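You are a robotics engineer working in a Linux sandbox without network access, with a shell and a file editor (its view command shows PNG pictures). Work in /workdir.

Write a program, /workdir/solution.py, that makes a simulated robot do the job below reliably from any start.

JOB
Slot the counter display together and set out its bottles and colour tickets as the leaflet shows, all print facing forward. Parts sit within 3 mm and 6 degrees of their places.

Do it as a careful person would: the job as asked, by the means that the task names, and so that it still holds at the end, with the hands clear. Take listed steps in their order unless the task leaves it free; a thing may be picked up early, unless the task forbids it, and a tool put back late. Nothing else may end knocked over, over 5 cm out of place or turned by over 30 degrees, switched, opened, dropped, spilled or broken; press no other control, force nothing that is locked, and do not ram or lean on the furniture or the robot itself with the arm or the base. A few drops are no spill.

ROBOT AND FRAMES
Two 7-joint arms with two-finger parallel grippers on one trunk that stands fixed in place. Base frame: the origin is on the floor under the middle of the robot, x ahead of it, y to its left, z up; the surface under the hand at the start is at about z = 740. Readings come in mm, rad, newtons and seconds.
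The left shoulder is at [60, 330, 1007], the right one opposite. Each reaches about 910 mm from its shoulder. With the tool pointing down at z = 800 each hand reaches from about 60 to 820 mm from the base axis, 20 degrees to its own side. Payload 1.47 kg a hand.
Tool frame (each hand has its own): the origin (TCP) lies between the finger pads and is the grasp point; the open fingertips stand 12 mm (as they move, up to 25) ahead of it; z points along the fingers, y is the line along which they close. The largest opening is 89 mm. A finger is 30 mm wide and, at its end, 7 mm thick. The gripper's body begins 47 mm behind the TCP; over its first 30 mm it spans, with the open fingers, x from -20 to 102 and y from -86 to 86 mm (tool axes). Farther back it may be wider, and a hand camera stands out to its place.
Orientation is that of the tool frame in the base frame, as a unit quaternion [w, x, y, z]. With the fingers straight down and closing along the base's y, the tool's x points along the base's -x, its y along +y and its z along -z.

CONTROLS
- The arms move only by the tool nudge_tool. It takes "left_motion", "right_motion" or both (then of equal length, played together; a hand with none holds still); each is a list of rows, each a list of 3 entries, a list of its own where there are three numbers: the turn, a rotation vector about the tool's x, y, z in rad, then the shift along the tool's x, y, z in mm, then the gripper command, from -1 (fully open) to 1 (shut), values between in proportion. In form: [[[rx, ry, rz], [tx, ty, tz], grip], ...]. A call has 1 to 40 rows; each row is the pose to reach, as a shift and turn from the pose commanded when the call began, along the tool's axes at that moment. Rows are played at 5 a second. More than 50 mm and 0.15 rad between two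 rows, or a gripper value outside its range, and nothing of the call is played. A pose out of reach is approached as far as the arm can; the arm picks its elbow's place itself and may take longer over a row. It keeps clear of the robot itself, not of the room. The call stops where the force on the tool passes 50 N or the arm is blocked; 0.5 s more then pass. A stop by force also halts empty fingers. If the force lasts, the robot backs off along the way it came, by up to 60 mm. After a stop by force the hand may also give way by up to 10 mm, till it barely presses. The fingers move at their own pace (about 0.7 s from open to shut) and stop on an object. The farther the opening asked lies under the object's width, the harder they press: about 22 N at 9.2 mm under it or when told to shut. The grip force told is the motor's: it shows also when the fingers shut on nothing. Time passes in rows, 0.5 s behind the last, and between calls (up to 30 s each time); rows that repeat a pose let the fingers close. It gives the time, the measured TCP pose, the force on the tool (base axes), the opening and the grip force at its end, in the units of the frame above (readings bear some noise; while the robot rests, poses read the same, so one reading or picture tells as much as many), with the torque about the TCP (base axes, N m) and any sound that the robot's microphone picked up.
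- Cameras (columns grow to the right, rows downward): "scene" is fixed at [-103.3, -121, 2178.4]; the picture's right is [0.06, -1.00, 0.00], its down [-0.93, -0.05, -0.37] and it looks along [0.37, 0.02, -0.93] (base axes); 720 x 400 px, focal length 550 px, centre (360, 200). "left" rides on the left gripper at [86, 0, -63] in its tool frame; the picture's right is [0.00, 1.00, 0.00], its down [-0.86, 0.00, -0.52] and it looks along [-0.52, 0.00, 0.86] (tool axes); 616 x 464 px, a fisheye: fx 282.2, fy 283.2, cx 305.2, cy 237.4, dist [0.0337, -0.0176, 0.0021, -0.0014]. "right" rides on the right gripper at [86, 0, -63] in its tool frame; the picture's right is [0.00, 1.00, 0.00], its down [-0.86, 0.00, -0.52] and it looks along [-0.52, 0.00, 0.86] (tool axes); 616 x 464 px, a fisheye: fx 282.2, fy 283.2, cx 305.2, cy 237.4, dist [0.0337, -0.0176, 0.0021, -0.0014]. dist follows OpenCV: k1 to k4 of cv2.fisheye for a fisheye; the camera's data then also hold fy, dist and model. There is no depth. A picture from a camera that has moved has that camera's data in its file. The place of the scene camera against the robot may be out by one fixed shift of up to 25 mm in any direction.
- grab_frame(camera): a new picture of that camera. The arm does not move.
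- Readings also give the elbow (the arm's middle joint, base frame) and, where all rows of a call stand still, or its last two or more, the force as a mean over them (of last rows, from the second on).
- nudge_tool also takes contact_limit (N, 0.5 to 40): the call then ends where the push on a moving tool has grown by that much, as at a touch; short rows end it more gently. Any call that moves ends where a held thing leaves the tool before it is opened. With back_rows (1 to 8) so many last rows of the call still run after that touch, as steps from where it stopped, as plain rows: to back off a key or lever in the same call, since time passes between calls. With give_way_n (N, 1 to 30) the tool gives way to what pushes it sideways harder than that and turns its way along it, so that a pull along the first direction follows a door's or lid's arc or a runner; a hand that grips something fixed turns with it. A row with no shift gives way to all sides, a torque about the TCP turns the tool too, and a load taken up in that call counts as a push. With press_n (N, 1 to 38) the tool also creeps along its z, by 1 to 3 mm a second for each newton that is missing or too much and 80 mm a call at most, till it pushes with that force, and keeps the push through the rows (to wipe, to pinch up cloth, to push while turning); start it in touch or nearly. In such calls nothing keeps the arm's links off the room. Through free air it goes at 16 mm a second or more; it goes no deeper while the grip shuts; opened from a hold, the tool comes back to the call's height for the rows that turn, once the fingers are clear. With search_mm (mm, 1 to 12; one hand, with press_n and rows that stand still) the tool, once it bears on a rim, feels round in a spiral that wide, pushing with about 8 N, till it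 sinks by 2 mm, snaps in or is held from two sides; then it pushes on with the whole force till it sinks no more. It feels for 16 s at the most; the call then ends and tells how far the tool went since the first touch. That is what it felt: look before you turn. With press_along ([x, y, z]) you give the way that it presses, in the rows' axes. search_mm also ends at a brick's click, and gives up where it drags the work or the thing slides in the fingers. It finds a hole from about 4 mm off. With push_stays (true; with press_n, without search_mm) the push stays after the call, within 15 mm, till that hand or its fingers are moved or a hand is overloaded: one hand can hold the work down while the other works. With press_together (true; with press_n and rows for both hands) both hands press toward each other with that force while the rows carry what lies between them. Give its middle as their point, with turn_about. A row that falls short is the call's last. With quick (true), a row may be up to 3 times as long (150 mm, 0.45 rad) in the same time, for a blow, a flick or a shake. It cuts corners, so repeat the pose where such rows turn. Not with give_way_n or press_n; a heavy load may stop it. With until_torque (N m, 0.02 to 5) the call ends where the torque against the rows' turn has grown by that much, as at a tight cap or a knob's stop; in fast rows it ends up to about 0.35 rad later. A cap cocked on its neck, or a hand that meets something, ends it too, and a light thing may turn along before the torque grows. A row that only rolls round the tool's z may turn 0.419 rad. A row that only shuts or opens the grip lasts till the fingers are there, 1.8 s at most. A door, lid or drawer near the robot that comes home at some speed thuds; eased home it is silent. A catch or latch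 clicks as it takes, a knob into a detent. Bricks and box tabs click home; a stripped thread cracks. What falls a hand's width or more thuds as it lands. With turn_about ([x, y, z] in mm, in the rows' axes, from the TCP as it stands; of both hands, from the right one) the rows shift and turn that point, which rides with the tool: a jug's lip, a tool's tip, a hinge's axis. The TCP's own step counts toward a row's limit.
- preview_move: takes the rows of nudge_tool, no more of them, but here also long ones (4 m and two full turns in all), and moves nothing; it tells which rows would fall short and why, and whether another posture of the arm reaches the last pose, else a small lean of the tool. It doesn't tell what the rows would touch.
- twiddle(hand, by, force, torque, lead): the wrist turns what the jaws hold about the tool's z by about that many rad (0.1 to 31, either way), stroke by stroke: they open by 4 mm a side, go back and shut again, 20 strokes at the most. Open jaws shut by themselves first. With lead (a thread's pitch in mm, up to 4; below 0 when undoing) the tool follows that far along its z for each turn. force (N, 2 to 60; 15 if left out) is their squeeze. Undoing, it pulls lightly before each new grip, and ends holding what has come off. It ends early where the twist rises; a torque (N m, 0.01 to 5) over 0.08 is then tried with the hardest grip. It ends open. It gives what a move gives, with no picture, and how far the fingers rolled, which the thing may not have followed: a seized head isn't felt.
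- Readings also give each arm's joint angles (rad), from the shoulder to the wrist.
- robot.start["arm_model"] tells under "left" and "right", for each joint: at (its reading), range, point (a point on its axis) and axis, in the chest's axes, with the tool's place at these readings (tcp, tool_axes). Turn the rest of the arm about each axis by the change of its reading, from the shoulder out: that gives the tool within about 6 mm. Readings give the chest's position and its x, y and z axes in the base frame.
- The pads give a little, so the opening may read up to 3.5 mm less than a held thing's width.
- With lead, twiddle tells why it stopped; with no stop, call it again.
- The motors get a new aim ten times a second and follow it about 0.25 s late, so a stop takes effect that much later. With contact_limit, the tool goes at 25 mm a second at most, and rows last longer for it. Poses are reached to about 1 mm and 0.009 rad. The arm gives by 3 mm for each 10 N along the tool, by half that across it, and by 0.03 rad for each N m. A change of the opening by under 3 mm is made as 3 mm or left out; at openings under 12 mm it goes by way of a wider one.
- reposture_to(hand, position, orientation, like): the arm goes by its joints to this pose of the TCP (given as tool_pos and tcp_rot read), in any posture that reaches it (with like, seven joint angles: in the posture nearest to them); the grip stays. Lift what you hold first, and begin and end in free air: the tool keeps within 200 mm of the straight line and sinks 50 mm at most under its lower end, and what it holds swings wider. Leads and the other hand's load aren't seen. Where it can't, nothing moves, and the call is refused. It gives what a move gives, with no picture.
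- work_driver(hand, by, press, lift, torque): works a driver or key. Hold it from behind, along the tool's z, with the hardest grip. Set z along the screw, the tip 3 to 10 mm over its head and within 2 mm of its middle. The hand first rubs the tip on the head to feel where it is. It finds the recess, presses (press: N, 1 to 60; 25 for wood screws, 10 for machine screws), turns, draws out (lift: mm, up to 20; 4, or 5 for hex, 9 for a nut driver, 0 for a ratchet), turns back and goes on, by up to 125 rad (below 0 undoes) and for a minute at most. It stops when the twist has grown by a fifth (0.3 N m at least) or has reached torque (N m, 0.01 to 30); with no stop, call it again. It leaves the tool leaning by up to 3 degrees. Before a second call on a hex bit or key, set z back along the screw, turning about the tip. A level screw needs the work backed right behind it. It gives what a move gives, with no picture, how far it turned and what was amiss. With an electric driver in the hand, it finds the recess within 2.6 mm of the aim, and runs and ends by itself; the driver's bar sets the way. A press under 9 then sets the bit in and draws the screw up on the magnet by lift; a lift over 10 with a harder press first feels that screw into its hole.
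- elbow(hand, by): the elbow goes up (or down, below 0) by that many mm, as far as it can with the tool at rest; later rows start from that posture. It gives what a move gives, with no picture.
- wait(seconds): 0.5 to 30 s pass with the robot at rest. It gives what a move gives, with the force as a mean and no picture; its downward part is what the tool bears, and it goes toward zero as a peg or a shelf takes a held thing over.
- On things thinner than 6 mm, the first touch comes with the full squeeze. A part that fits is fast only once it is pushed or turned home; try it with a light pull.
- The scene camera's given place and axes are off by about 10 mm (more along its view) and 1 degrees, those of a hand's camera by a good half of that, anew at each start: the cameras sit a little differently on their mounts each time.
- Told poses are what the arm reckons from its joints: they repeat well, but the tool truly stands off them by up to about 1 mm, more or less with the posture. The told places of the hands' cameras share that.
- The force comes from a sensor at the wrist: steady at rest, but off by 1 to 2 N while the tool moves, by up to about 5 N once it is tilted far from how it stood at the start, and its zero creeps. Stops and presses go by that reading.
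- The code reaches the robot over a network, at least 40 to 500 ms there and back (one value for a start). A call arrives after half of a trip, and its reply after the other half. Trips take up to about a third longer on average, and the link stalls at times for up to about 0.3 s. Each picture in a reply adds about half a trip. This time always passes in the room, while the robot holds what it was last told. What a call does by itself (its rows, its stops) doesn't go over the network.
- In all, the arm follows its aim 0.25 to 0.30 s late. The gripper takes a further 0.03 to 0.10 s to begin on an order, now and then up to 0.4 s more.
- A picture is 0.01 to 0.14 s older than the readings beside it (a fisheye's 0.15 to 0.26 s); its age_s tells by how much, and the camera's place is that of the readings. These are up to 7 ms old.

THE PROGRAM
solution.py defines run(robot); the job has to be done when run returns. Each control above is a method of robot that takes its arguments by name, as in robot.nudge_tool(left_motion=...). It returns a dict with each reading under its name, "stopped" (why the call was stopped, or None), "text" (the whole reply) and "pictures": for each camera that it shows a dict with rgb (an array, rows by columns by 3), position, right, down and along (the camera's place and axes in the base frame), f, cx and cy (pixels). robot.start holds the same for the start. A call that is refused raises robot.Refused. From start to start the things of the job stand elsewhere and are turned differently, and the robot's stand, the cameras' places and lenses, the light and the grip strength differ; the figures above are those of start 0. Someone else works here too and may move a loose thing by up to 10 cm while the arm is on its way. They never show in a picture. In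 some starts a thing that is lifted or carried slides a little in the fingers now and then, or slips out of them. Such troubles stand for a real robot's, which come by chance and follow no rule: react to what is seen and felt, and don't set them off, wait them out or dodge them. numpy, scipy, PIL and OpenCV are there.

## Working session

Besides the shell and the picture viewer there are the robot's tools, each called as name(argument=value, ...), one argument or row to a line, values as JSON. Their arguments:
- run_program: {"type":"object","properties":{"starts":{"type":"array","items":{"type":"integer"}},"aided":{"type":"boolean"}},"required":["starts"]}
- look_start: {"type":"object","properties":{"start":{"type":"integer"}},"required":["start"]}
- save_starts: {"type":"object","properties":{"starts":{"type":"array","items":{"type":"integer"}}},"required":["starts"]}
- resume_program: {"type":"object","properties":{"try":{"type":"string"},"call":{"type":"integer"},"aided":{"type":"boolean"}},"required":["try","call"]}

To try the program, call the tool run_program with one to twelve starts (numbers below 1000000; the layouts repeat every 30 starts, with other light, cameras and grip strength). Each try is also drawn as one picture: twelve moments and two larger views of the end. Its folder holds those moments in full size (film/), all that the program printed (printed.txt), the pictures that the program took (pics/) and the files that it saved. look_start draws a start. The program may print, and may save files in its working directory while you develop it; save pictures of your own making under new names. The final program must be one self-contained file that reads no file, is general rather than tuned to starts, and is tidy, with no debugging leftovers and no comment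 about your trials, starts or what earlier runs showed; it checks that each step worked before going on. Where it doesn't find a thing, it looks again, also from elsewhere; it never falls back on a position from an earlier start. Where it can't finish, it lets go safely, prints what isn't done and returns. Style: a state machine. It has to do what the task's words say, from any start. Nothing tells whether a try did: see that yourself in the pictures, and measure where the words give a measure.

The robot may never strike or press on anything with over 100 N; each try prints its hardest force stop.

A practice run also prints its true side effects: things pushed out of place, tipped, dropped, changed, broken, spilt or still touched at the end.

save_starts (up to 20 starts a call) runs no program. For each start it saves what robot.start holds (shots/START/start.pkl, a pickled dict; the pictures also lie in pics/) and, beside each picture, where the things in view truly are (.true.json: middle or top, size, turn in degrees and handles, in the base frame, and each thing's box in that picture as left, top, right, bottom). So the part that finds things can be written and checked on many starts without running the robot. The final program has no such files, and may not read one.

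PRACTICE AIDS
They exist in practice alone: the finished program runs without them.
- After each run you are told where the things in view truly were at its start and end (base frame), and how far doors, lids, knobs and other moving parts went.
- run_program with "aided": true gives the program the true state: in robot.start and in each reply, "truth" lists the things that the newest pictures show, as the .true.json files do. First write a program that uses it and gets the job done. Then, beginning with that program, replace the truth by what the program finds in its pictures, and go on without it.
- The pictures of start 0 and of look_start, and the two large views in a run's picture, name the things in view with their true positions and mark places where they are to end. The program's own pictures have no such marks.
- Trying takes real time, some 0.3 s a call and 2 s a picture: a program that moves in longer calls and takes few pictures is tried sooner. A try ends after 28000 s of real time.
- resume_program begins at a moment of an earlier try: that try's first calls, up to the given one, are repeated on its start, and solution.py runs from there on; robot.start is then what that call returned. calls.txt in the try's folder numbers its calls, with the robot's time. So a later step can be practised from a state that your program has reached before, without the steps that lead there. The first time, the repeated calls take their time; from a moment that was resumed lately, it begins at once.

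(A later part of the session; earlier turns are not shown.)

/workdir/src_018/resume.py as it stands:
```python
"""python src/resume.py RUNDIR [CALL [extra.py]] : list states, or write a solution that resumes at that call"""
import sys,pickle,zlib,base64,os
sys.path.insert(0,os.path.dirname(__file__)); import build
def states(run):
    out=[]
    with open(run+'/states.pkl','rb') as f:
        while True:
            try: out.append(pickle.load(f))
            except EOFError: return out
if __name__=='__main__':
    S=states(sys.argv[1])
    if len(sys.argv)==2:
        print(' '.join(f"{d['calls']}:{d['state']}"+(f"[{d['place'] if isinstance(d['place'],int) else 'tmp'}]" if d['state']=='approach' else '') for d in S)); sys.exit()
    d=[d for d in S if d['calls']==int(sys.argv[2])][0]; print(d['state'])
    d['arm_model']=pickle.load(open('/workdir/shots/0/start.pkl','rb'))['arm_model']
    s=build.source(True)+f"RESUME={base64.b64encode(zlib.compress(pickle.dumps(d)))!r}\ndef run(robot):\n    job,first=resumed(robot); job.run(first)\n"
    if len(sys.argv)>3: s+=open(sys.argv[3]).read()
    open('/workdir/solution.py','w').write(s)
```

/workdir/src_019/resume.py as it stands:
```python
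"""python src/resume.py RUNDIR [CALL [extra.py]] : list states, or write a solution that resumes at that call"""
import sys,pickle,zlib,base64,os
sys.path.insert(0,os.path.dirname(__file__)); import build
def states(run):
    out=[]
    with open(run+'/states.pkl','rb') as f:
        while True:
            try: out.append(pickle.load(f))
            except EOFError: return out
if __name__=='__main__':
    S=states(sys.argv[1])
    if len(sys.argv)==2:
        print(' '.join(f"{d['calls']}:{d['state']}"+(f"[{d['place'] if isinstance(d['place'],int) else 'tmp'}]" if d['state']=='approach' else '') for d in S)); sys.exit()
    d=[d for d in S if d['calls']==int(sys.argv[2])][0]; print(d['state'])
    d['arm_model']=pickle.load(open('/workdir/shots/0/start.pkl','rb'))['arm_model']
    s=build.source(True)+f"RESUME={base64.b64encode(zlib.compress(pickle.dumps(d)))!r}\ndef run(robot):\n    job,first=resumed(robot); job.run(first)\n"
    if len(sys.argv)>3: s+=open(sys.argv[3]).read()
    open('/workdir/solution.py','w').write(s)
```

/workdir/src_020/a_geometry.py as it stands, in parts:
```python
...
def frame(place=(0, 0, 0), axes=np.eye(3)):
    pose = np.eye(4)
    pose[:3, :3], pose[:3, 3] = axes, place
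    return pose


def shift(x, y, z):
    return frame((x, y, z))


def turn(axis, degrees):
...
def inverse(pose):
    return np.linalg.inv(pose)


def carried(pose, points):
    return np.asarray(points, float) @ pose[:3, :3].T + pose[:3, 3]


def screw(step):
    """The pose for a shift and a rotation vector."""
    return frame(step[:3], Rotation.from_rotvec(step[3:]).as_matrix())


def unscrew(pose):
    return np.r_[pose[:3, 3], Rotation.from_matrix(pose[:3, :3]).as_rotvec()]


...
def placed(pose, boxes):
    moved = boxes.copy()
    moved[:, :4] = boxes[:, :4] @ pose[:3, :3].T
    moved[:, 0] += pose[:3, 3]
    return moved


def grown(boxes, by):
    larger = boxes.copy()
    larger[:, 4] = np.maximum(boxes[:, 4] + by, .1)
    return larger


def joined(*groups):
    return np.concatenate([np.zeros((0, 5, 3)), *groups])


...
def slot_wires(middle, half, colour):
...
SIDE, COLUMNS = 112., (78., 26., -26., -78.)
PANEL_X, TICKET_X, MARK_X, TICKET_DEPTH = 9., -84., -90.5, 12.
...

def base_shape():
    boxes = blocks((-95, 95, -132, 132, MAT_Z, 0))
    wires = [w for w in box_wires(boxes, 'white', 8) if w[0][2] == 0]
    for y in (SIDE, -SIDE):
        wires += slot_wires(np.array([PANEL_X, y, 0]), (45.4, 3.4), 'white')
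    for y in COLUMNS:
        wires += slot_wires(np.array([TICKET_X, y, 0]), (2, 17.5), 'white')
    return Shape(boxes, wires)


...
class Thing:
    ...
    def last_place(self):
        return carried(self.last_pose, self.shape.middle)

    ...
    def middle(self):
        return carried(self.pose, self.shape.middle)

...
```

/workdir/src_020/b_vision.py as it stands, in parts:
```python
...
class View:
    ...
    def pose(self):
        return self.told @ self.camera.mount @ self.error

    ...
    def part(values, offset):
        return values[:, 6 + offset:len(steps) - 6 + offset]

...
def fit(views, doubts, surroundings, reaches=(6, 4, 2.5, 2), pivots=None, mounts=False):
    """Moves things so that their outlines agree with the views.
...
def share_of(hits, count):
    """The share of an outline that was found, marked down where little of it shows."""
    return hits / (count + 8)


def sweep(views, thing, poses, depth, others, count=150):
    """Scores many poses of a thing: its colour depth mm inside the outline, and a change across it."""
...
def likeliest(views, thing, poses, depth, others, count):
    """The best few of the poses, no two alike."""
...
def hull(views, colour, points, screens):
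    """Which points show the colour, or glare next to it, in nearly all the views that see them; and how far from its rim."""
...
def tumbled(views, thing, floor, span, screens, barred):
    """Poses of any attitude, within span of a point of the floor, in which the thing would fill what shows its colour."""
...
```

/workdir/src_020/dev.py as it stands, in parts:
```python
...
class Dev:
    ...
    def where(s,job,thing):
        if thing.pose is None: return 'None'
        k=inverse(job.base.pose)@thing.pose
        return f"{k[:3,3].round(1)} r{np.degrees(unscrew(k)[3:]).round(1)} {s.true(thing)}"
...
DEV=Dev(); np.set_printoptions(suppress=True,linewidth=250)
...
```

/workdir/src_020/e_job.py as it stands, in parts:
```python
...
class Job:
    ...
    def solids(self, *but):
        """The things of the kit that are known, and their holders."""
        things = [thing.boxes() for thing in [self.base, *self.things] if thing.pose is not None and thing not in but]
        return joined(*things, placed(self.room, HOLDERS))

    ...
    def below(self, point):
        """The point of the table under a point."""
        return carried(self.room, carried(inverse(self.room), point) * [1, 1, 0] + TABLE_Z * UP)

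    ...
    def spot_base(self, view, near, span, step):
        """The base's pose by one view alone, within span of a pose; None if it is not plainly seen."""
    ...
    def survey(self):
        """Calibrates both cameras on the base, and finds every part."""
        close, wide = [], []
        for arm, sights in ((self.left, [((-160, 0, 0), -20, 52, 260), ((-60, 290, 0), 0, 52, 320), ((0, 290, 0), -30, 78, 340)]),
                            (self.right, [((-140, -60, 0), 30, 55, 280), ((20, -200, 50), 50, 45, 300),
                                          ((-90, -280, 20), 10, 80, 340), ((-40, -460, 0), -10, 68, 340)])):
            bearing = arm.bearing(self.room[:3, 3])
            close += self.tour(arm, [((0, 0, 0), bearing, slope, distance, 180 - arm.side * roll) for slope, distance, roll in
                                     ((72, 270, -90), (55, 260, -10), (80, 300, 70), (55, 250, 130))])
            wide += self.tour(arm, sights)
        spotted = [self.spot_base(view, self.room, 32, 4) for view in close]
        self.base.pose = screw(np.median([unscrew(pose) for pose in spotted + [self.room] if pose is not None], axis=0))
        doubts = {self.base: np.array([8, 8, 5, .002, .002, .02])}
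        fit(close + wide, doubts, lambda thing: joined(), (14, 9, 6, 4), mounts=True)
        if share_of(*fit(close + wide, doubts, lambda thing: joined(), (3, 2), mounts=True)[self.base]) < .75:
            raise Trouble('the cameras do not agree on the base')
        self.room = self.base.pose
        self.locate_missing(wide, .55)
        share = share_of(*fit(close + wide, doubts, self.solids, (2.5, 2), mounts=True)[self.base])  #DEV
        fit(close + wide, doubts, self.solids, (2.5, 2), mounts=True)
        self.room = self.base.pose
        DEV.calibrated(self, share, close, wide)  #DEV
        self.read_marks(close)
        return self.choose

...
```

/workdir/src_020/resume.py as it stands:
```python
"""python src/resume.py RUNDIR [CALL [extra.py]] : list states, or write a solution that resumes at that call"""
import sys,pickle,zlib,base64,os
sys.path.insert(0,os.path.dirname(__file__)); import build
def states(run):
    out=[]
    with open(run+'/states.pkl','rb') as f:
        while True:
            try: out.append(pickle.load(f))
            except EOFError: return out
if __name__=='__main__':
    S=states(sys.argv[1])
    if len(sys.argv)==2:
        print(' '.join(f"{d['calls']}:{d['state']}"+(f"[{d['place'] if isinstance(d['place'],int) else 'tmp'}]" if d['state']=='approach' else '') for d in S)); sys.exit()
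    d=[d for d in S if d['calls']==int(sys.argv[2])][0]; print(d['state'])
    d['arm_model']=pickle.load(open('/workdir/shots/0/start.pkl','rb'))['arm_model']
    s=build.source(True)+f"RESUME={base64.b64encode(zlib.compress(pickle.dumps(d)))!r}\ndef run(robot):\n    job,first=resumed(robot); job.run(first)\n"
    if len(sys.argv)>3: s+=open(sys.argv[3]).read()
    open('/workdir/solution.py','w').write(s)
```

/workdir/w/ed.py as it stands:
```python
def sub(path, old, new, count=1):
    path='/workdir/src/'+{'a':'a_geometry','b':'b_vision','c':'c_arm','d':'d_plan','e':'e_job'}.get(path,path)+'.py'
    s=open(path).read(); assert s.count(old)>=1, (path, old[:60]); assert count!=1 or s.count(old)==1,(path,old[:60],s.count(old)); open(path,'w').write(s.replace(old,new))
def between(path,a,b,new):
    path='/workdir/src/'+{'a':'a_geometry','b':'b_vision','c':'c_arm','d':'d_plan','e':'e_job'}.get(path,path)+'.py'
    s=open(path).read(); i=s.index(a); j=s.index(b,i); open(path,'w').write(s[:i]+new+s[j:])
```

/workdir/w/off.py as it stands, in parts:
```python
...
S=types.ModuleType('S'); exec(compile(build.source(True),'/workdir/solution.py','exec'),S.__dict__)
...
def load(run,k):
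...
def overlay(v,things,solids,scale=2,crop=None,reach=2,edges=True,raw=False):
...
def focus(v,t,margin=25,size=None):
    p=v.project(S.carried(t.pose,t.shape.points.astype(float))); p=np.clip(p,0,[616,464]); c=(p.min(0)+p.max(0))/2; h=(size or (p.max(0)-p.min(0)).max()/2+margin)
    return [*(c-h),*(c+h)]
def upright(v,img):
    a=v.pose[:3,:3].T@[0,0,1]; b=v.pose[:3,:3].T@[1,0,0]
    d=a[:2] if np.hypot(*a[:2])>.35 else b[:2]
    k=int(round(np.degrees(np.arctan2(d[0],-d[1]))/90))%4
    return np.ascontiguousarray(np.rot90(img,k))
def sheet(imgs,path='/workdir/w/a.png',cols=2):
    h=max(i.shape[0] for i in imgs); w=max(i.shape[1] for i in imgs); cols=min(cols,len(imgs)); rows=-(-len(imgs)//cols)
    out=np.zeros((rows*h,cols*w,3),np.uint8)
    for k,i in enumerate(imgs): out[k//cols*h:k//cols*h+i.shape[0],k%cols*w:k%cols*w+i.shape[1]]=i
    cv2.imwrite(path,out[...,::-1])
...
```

View /workdir/w/a.png

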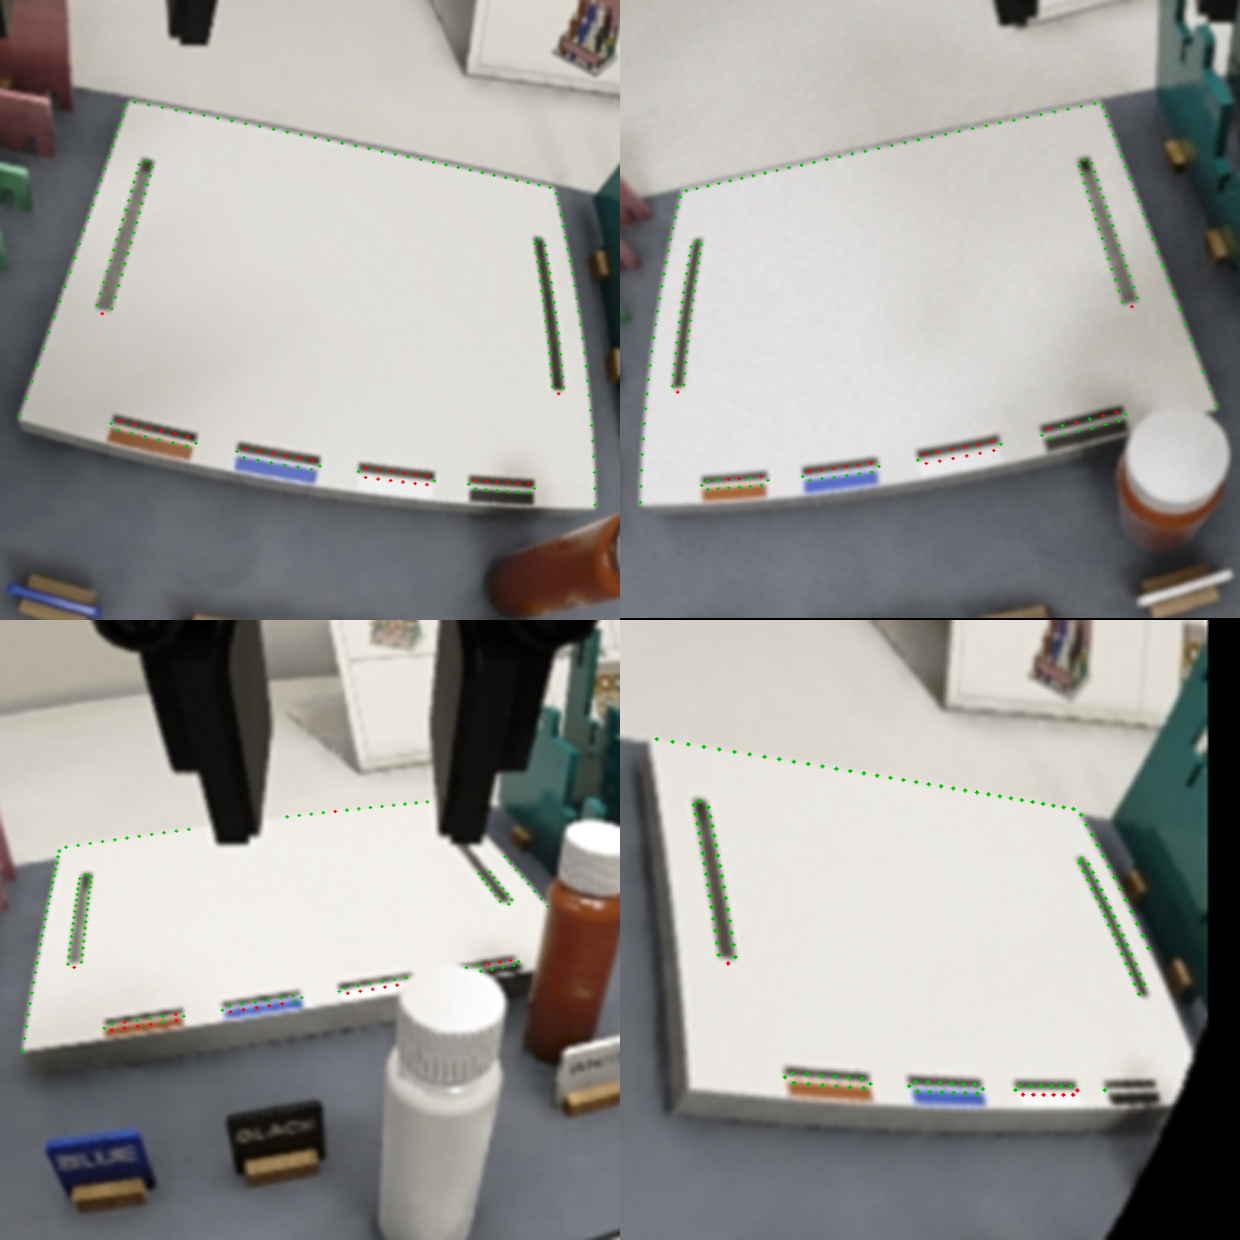

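```bash
cd /workdir/w; python - <<'E'
from ed import *
sub('a',"""def base_shape():
""","""def base_shape(columns=COLUMNS):
""")
sub('a',"""    for y in COLUMNS:
        wires += slot_wires(np.array([TICKET_X""","""    for y in columns:
        wires += slot_wires(np.array([TICKET_X""")
E
cat > c5.py <<'E'
from off import *
import sys
np.set_printoptions(suppress=True,linewidth=200)
for run in sys.argv[1:]:
    J,V,T,d=load(run,1); D={J.base:np.array([8,8,5,.002,.002,.02])}; was=J.base.pose.copy(); S.DEV.loud=False
    old=S.share_of(*S.fit(V,D,J.solids,(2.5,2),mounts=True)[J.base])
    for a in J.arms: a.camera.mount=np.eye(4)
    for v in V: v.error=np.eye(4)
    room=was@S.shift(5,-4,3)
    spotted=[J.spot_base(v,room,32,4) for v in V[:8]]
    J.base.pose=S.screw(np.median([S.unscrew(p) for p in spotted+[room] if p is not None],axis=0))
    J.base.shape=S.base_shape(())
    S.fit(V,D,lambda t:S.joined(),(14,9,6,4,3,2),mounts=True)
    J.base.shape=S.base_shape()
    s1=S.share_of(*S.fit(V,D,lambda t:S.joined(),(2,2),mounts=True)[J.base])
    sh=S.share_of(*S.fit(V,D,J.solids,(2,2),mounts=True)[J.base])
    print(run,round(old,3),round(s1,3),round(sh,3),J.base.pose[:3,3].round(2),(J.base.pose-was)[:3,3].round(2),flush=True)
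E
export OMP_NUM_THREADS=1; (python c5.py 020_100 020_101 020_102 020_103 020_104 020_105 017_31 017_33 017_34 017_35 017_36 017_37 > /tmp/a1 &  python c5.py 020_106 020_107 020_108 020_109 020_110 020_111 018_60 018_62 018_64 018_66 018_67 018_69 > /tmp/a2; wait); cat /tmp/a1 /tmp/a2
```

```text
020_100 0.956 0.955 0.958 [633.38 144.71 766.18] [-0.    0.01 -0.02]
020_101 0.94 0.941 0.943 [532.77 146.4  766.46] [ 0.01 -0.    0.02]
020_102 0.96 0.951 0.96 [532.75  -5.82 764.43] [ 0.    0.   -0.01]
020_103 0.961 0.958 0.961 [632.91  45.03 767.22] [ 0.   -0.   -0.03]
020_104 0.959 0.959 0.96 [583.05  44.65 766.29] [-0.   -0.   -0.01]
020_105 0.955 0.954 0.954 [583.64  95.01 766.11] [-0.01  0.    0.01]
017_31 0.522 0.924 0.925 [683.1   96.   765.76] [ 11.76   7.26 -11.57]
017_33 0.957 0.955 0.957 [631.5  145.57 765.59] [-0.   -0.01 -0.02]
017_34 0.952 0.949 0.951 [533.59  95.37 765.89] [ 0.   -0.01  0.02]
017_35 0.951 0.937 0.953 [682.45  95.92 767.23] [ 0.01 -0.    0.02]
017_36 0.964 0.962 0.965 [583.13 144.83 766.33] [ 0.   -0.    0.01]
017_37 0.953 0.951 0.954 [482.99  94.3  765.72] [ 0.    0.01 -0.01]
020_106 0.963 0.962 0.965 [683.24  -3.07 766.57] [-0.   -0.    0.01]
020_107 0.945 0.944 0.945 [532.29  94.82 766.34] [-0.   -0.01  0.02]
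020_108 0.953 0.952 0.954 [632.84 144.07 765.22] [ 0.    0.01 -0.01]
020_109 0.948 0.947 0.949 [533.35  44.47 766.41] [ 0.   -0.01  0.  ]
020_110 0.915 0.94 0.952 [581.3   -4.27 766.03] [ 0.65 -0.04  1.2 ]
020_111 0.957 0.956 0.957 [633.43  94.57 765.85] [0.   0.01 0.  ]
018_60 0.943 0.953 0.957 [532.16  -4.08 764.75] [0.25 0.14 0.82]
018_62 0.928 0.924 0.926 [682.42  -4.65 765.14] [-0.    0.   -0.01]
018_64 0.929 0.929 0.93 [533.76  95.16 766.34] [ 0.   -0.    0.01]
018_66 0.952 0.949 0.951 [582.41 145.15 765.63] [-0.    0.   -0.01]
018_67 0.955 0.953 0.954 [483.69  94.62 765.52] [-0. -0.  0.]
018_69 0.958 0.952 0.959 [483.47 -54.17 766.72] [-0.  0. -0.]
```

```bash
cd /workdir/w; cat v2.py; cat fall.py | head -30; cat > t1.py <<'E'
from off import *
np.set_printoptions(suppress=True,linewidth=200)
J,V,T,d=load('020_100',55); t=T[0]; print([x.name for x in T])
P=[J.room@S.shift(x,y,-1)@S.turn('y',a)@S.turn('x',90)@S.shift(0,0,-16) for x in (-97,-99,-101,-103) for y in range(-90,-20,2) for a in (0,8,16,24)]
o=J.solids(t)
for p in S.likeliest(V,t,np.array(P),2,o,3):
    t.pose=p; sc=S.sweep(V,t,p[None],2,o); h,c=S.fit(V,{t:S.LOOSE},J.solids)[t]; print(sc,h,c,S.share_of(h,c),S.DEV.where(J,t),S.carried(S.inverse(J.room),t.middle()),[S.sweep(V,t,t.pose[None],dd,o,60).round(2) for dd in (5,4,3,2)])
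    if 'best' not in dir() or h-.4*c>best[0]: best=h-.4*c,t.pose
t.pose=best[1]
def crop(v):
    c=focus(v,t,25); return upright(v,overlay(v,[t],J.solids,330/(int(c[2])-int(c[0])),c))
sheet([crop(v) for v in V],cols=5)
E
python t1.py
```

```text
from fall import *
C=cases(); out={}
for i in [int(a) for a in sys.argv[1:]]:
    run,k=C[i]; J,V,T,d=load(run,k); t=T[0]; t0=time.time(); print(i,run,k,len(V),end=' ')
    t.pose=None; t.last_pose=frame(d['extra']['last'])@J.room@inverse(frame(J.room[:3,3]))@frame(-t.shape.middle); S.DEV.truth=d['extra']['truth']
    notes=[]; S.DEV.note=lambda *a:notes.append(' '.join(str(x) for x in a))
    J.locate(t,V,.55,130)
    print(*[n for n in notes if not n.startswith('print')],[n for n in notes if n.startswith('print')][:1],'mine',t.pose is not None and round(np.degrees(np.arccos(t.pose[2,2]))),round(time.time()-t0),'s',flush=True)
    pickle.dump((t.pose,t.astray),open(f'/tmp/v2_{i}.pkl','wb'))
from off import *
import resume,time
globals().update({k:v for k,v in S.__dict__.items() if not k.startswith('__') and k not in('DEV','run','line')})
CAM=frame([86,0,-63],np.array([[0,1,0],[-.857,0,-.515],[-.515,0,.857]]).T)
def oldcase(run,after,count,opening=14):
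    d=[d for d in resume.states(rd(run)) if d['state']=='search' and d['calls']>after][0]
    J=job(); S.DEV.restore(J,d); F=picfiles(run); V=[]
    for k in range(d['n']+1,d['n']+1+count):
        p=pic(F[k]); cam=getattr(J,p['hand']).camera
        told=frame(p['position'],np.array([p['right'],p['down'],p['along']]).T)
        v=View(p,cam,placed(told@inverse(CAM),hand_boxes(opening if p['hand']=='left' else 30))); v.raw=p['rgb']; V.append(v)
    J.by={t.name:t for t in J.things}
    return J,V
if __name__=='__main__':
    imgs=[]
    for run,c in (('017_35',74),('017_51',77),('017_38',372)):
        J,V=oldcase(run,c,3)
        imgs+=[upright(v,cv2.resize(v.raw,None,fx=.8,fy=.8,interpolation=cv2.INTER_AREA)) for v in V]
    sheet(imgs,cols=3)
def cases(pattern='018'):
    out=[]
    for f in sorted(glob.glob(f'/workdir/runs/{pattern}*/f*_fall.pkl')):
        r=f.split('/')[-2]; out.append((r.replace('start',''),int(os.path.basename(f)[1:4])))
    return out
['white ticket']
[0.53156413] 206.0 230 0.865546218487395 [-101.1  -51.3   -0.8] r[89.8 -1.1 -1.2]  [-101.52517752  -67.25313083   -0.78143193] [array([0.47]), array([0.49]), array([0.55]), array([0.56])]
[0.43297841] 165.0 230 0.6932773109243697 [-101.5  -44.1   -0.2] r[89.  -0.2 -1.3]  [-101.74541257  -60.1451853     0.05531533] [array([0.43]), array([0.45]), array([0.47]), array([0.46])]
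[0.43200379] 158.0 230 0.6638655462184874 [-101.4  -57.2   -1. ] r[90.5  0.1 -0.4]  [-101.51823444  -73.22601567   -1.11541707] [array([0.43]), array([0.44]), array([0.46]), array([0.45])]
```

View /workdir/w/a.png

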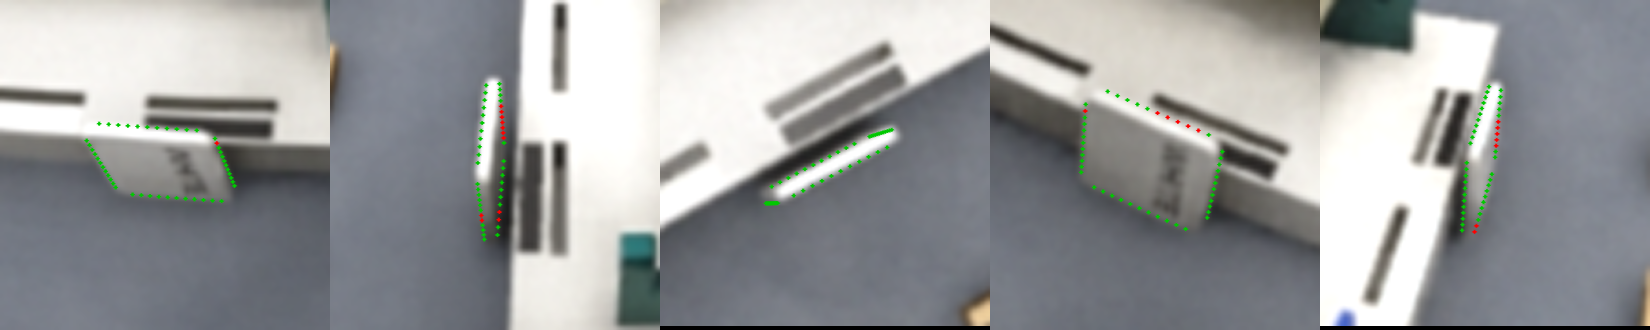

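```bash
cd /workdir/w; python - <<'E'
from ed import *
sub('e',"""        fit(close + wide, doubts, lambda thing: joined(), (14, 9, 6, 4), mounts=True)
        if share_of(*fit(close + wide, doubts, lambda thing: joined(), (3, 2), mounts=True)[self.base]) < .75:
            raise""","""        for self.base.shape, reaches in ((base_shape(columns=()), (14, 9, 6, 4, 3, 2)), (base_shape(), (2, 2))):
            share = share_of(*fit(close + wide, doubts, lambda thing: joined(), reaches, mounts=True)[self.base])
        if share < .75:
            raise""")
sub('e',"""        share = share_of(*fit(close + wide, doubts, self.solids, (2.5, 2), mounts=True)[self.base])  #DEV
        fit(close + wide, doubts, self.solids, (2.5, 2), mounts=True)""","""        fit(close + wide, doubts, self.solids, (2, 2), mounts=True)""")
sub('e','''"""Calibrates both cameras on the base, and finds every part."""''','''"""Calibrates both cameras on the base, at first without the ticket slots, which are much like the marks by them.

        Then it finds every part.
        """''')
E
cat > t2.py <<'E'
from off import *
import time
np.set_printoptions(suppress=True,linewidth=200)
J,V,T,d=load('020_100',55); t=T[0]
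true=J.room@S.frame((-101.1,-51.3,-.8))@S.screw(np.r_[0,0,0,np.radians([89.8,-1.1,-1.2])]); tm=S.carried(true,t.shape.middle)
t.last_pose=J.room@S.shift(-150,-90,60)
others=J.solids(t); barred=S.joined(S.grown(others,3),S.placed(J.room,S.LEAFLET))
filled,within=S.hull(V,'white',tm+np.array([[0,0,0],[0,0,10],[0,10,0],[0,-10,-10],[2,0,0],[-2,0,0]]),S.grown(others,-.5)); print(filled,within)
t0=time.time(); P=S.tumbled(V,t,J.below(t.last_place()),130,S.grown(others,-.5),barred); print(len(P),time.time()-t0)
m=P[:,:3,:3]@t.shape.middle+P[:,:3,3]; dd=np.linalg.norm(m-tm,axis=1); print('near',(dd<8).sum(),dd.min())
loc=S.carried(S.inverse(J.room),m); print(np.histogram(loc[:,2],bins=np.arange(-30,250,20))[0]); 
u,c=np.unique((loc//30).astype(int),axis=0,return_counts=True); o=np.argsort(-c)[:12]; print(np.c_[u[o]*30+15,c[o]])
E
python t2.py
```

```text
[ True  True  True  True  True  True] [28.96935425 27.22462463 25.49536438 25.38460999 29.76929626 27.98578186]
7800 6.318101644515991
near 0 60.98705724047007
[   0    0    2   68 1109  396 1644 4524   57    0    0    0    0]
[[-135 -135  105 2585]
 [-135 -105  105  866]
 [-105 -135  105  717]
 [-135   15   75  620]
 [-135 -105  135  612]
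 [-135 -135  135  605]
 [-135   45   75  408]
 [-135   45   45  286]
 [-105 -105  105  248]
 [-135  -15  105  166]
 [-105 -135  135  120]
 [-135   15   45  102]]
```

```bash
cd /workdir; ls; ls src w; wc -l src/*.py
```

```text
__pycache__
pics
runs
shots
solution.py
src
src_016
src_017
src_018
src_019
src_020
start0
w
src:
a_geometry.py
b_vision.py
build.py
c_arm.py
d_plan.py
dev.py
e_job.py
resume.py

w:
a.png
all.sh
b.png
b1.py
b10.py
b2.py
b3.py
b4.py
b5.py
b6.py
b7.py
b8.py
b9.py
bench.py
c1.py
c2.py
c3.py
c4.py
c5.py
cal0.npy
cal0.py
dbg.py
dbg2.py
ed.py
fall.py
gm.py
h1.py
h_collect.py
h_drop.py
h_live.py
lg.sh
lib0.py
mk.sh
o1.txt
o2.txt
off.py
p1.py
p2.py
p3.py
p4.py
q.py
sheet0.png
sheet1.png
sheet2.png
sim.py
sim2.py
sw.py
t1.py
t2.py
t3.py
t4.py
t5.py
tr.py
two.sh
v.py
v1.py
v1_0.pkl
v1_1.pkl
v2.py
vis0.py
z1.py
z2.py
z3.py
z4.py
   334 src/a_geometry.py
   345 src/b_vision.py
     8 src/build.py
   341 src/c_arm.py
   306 src/d_plan.py
    92 src/dev.py
   830 src/e_job.py
    18 src/resume.py
  2274 total
```

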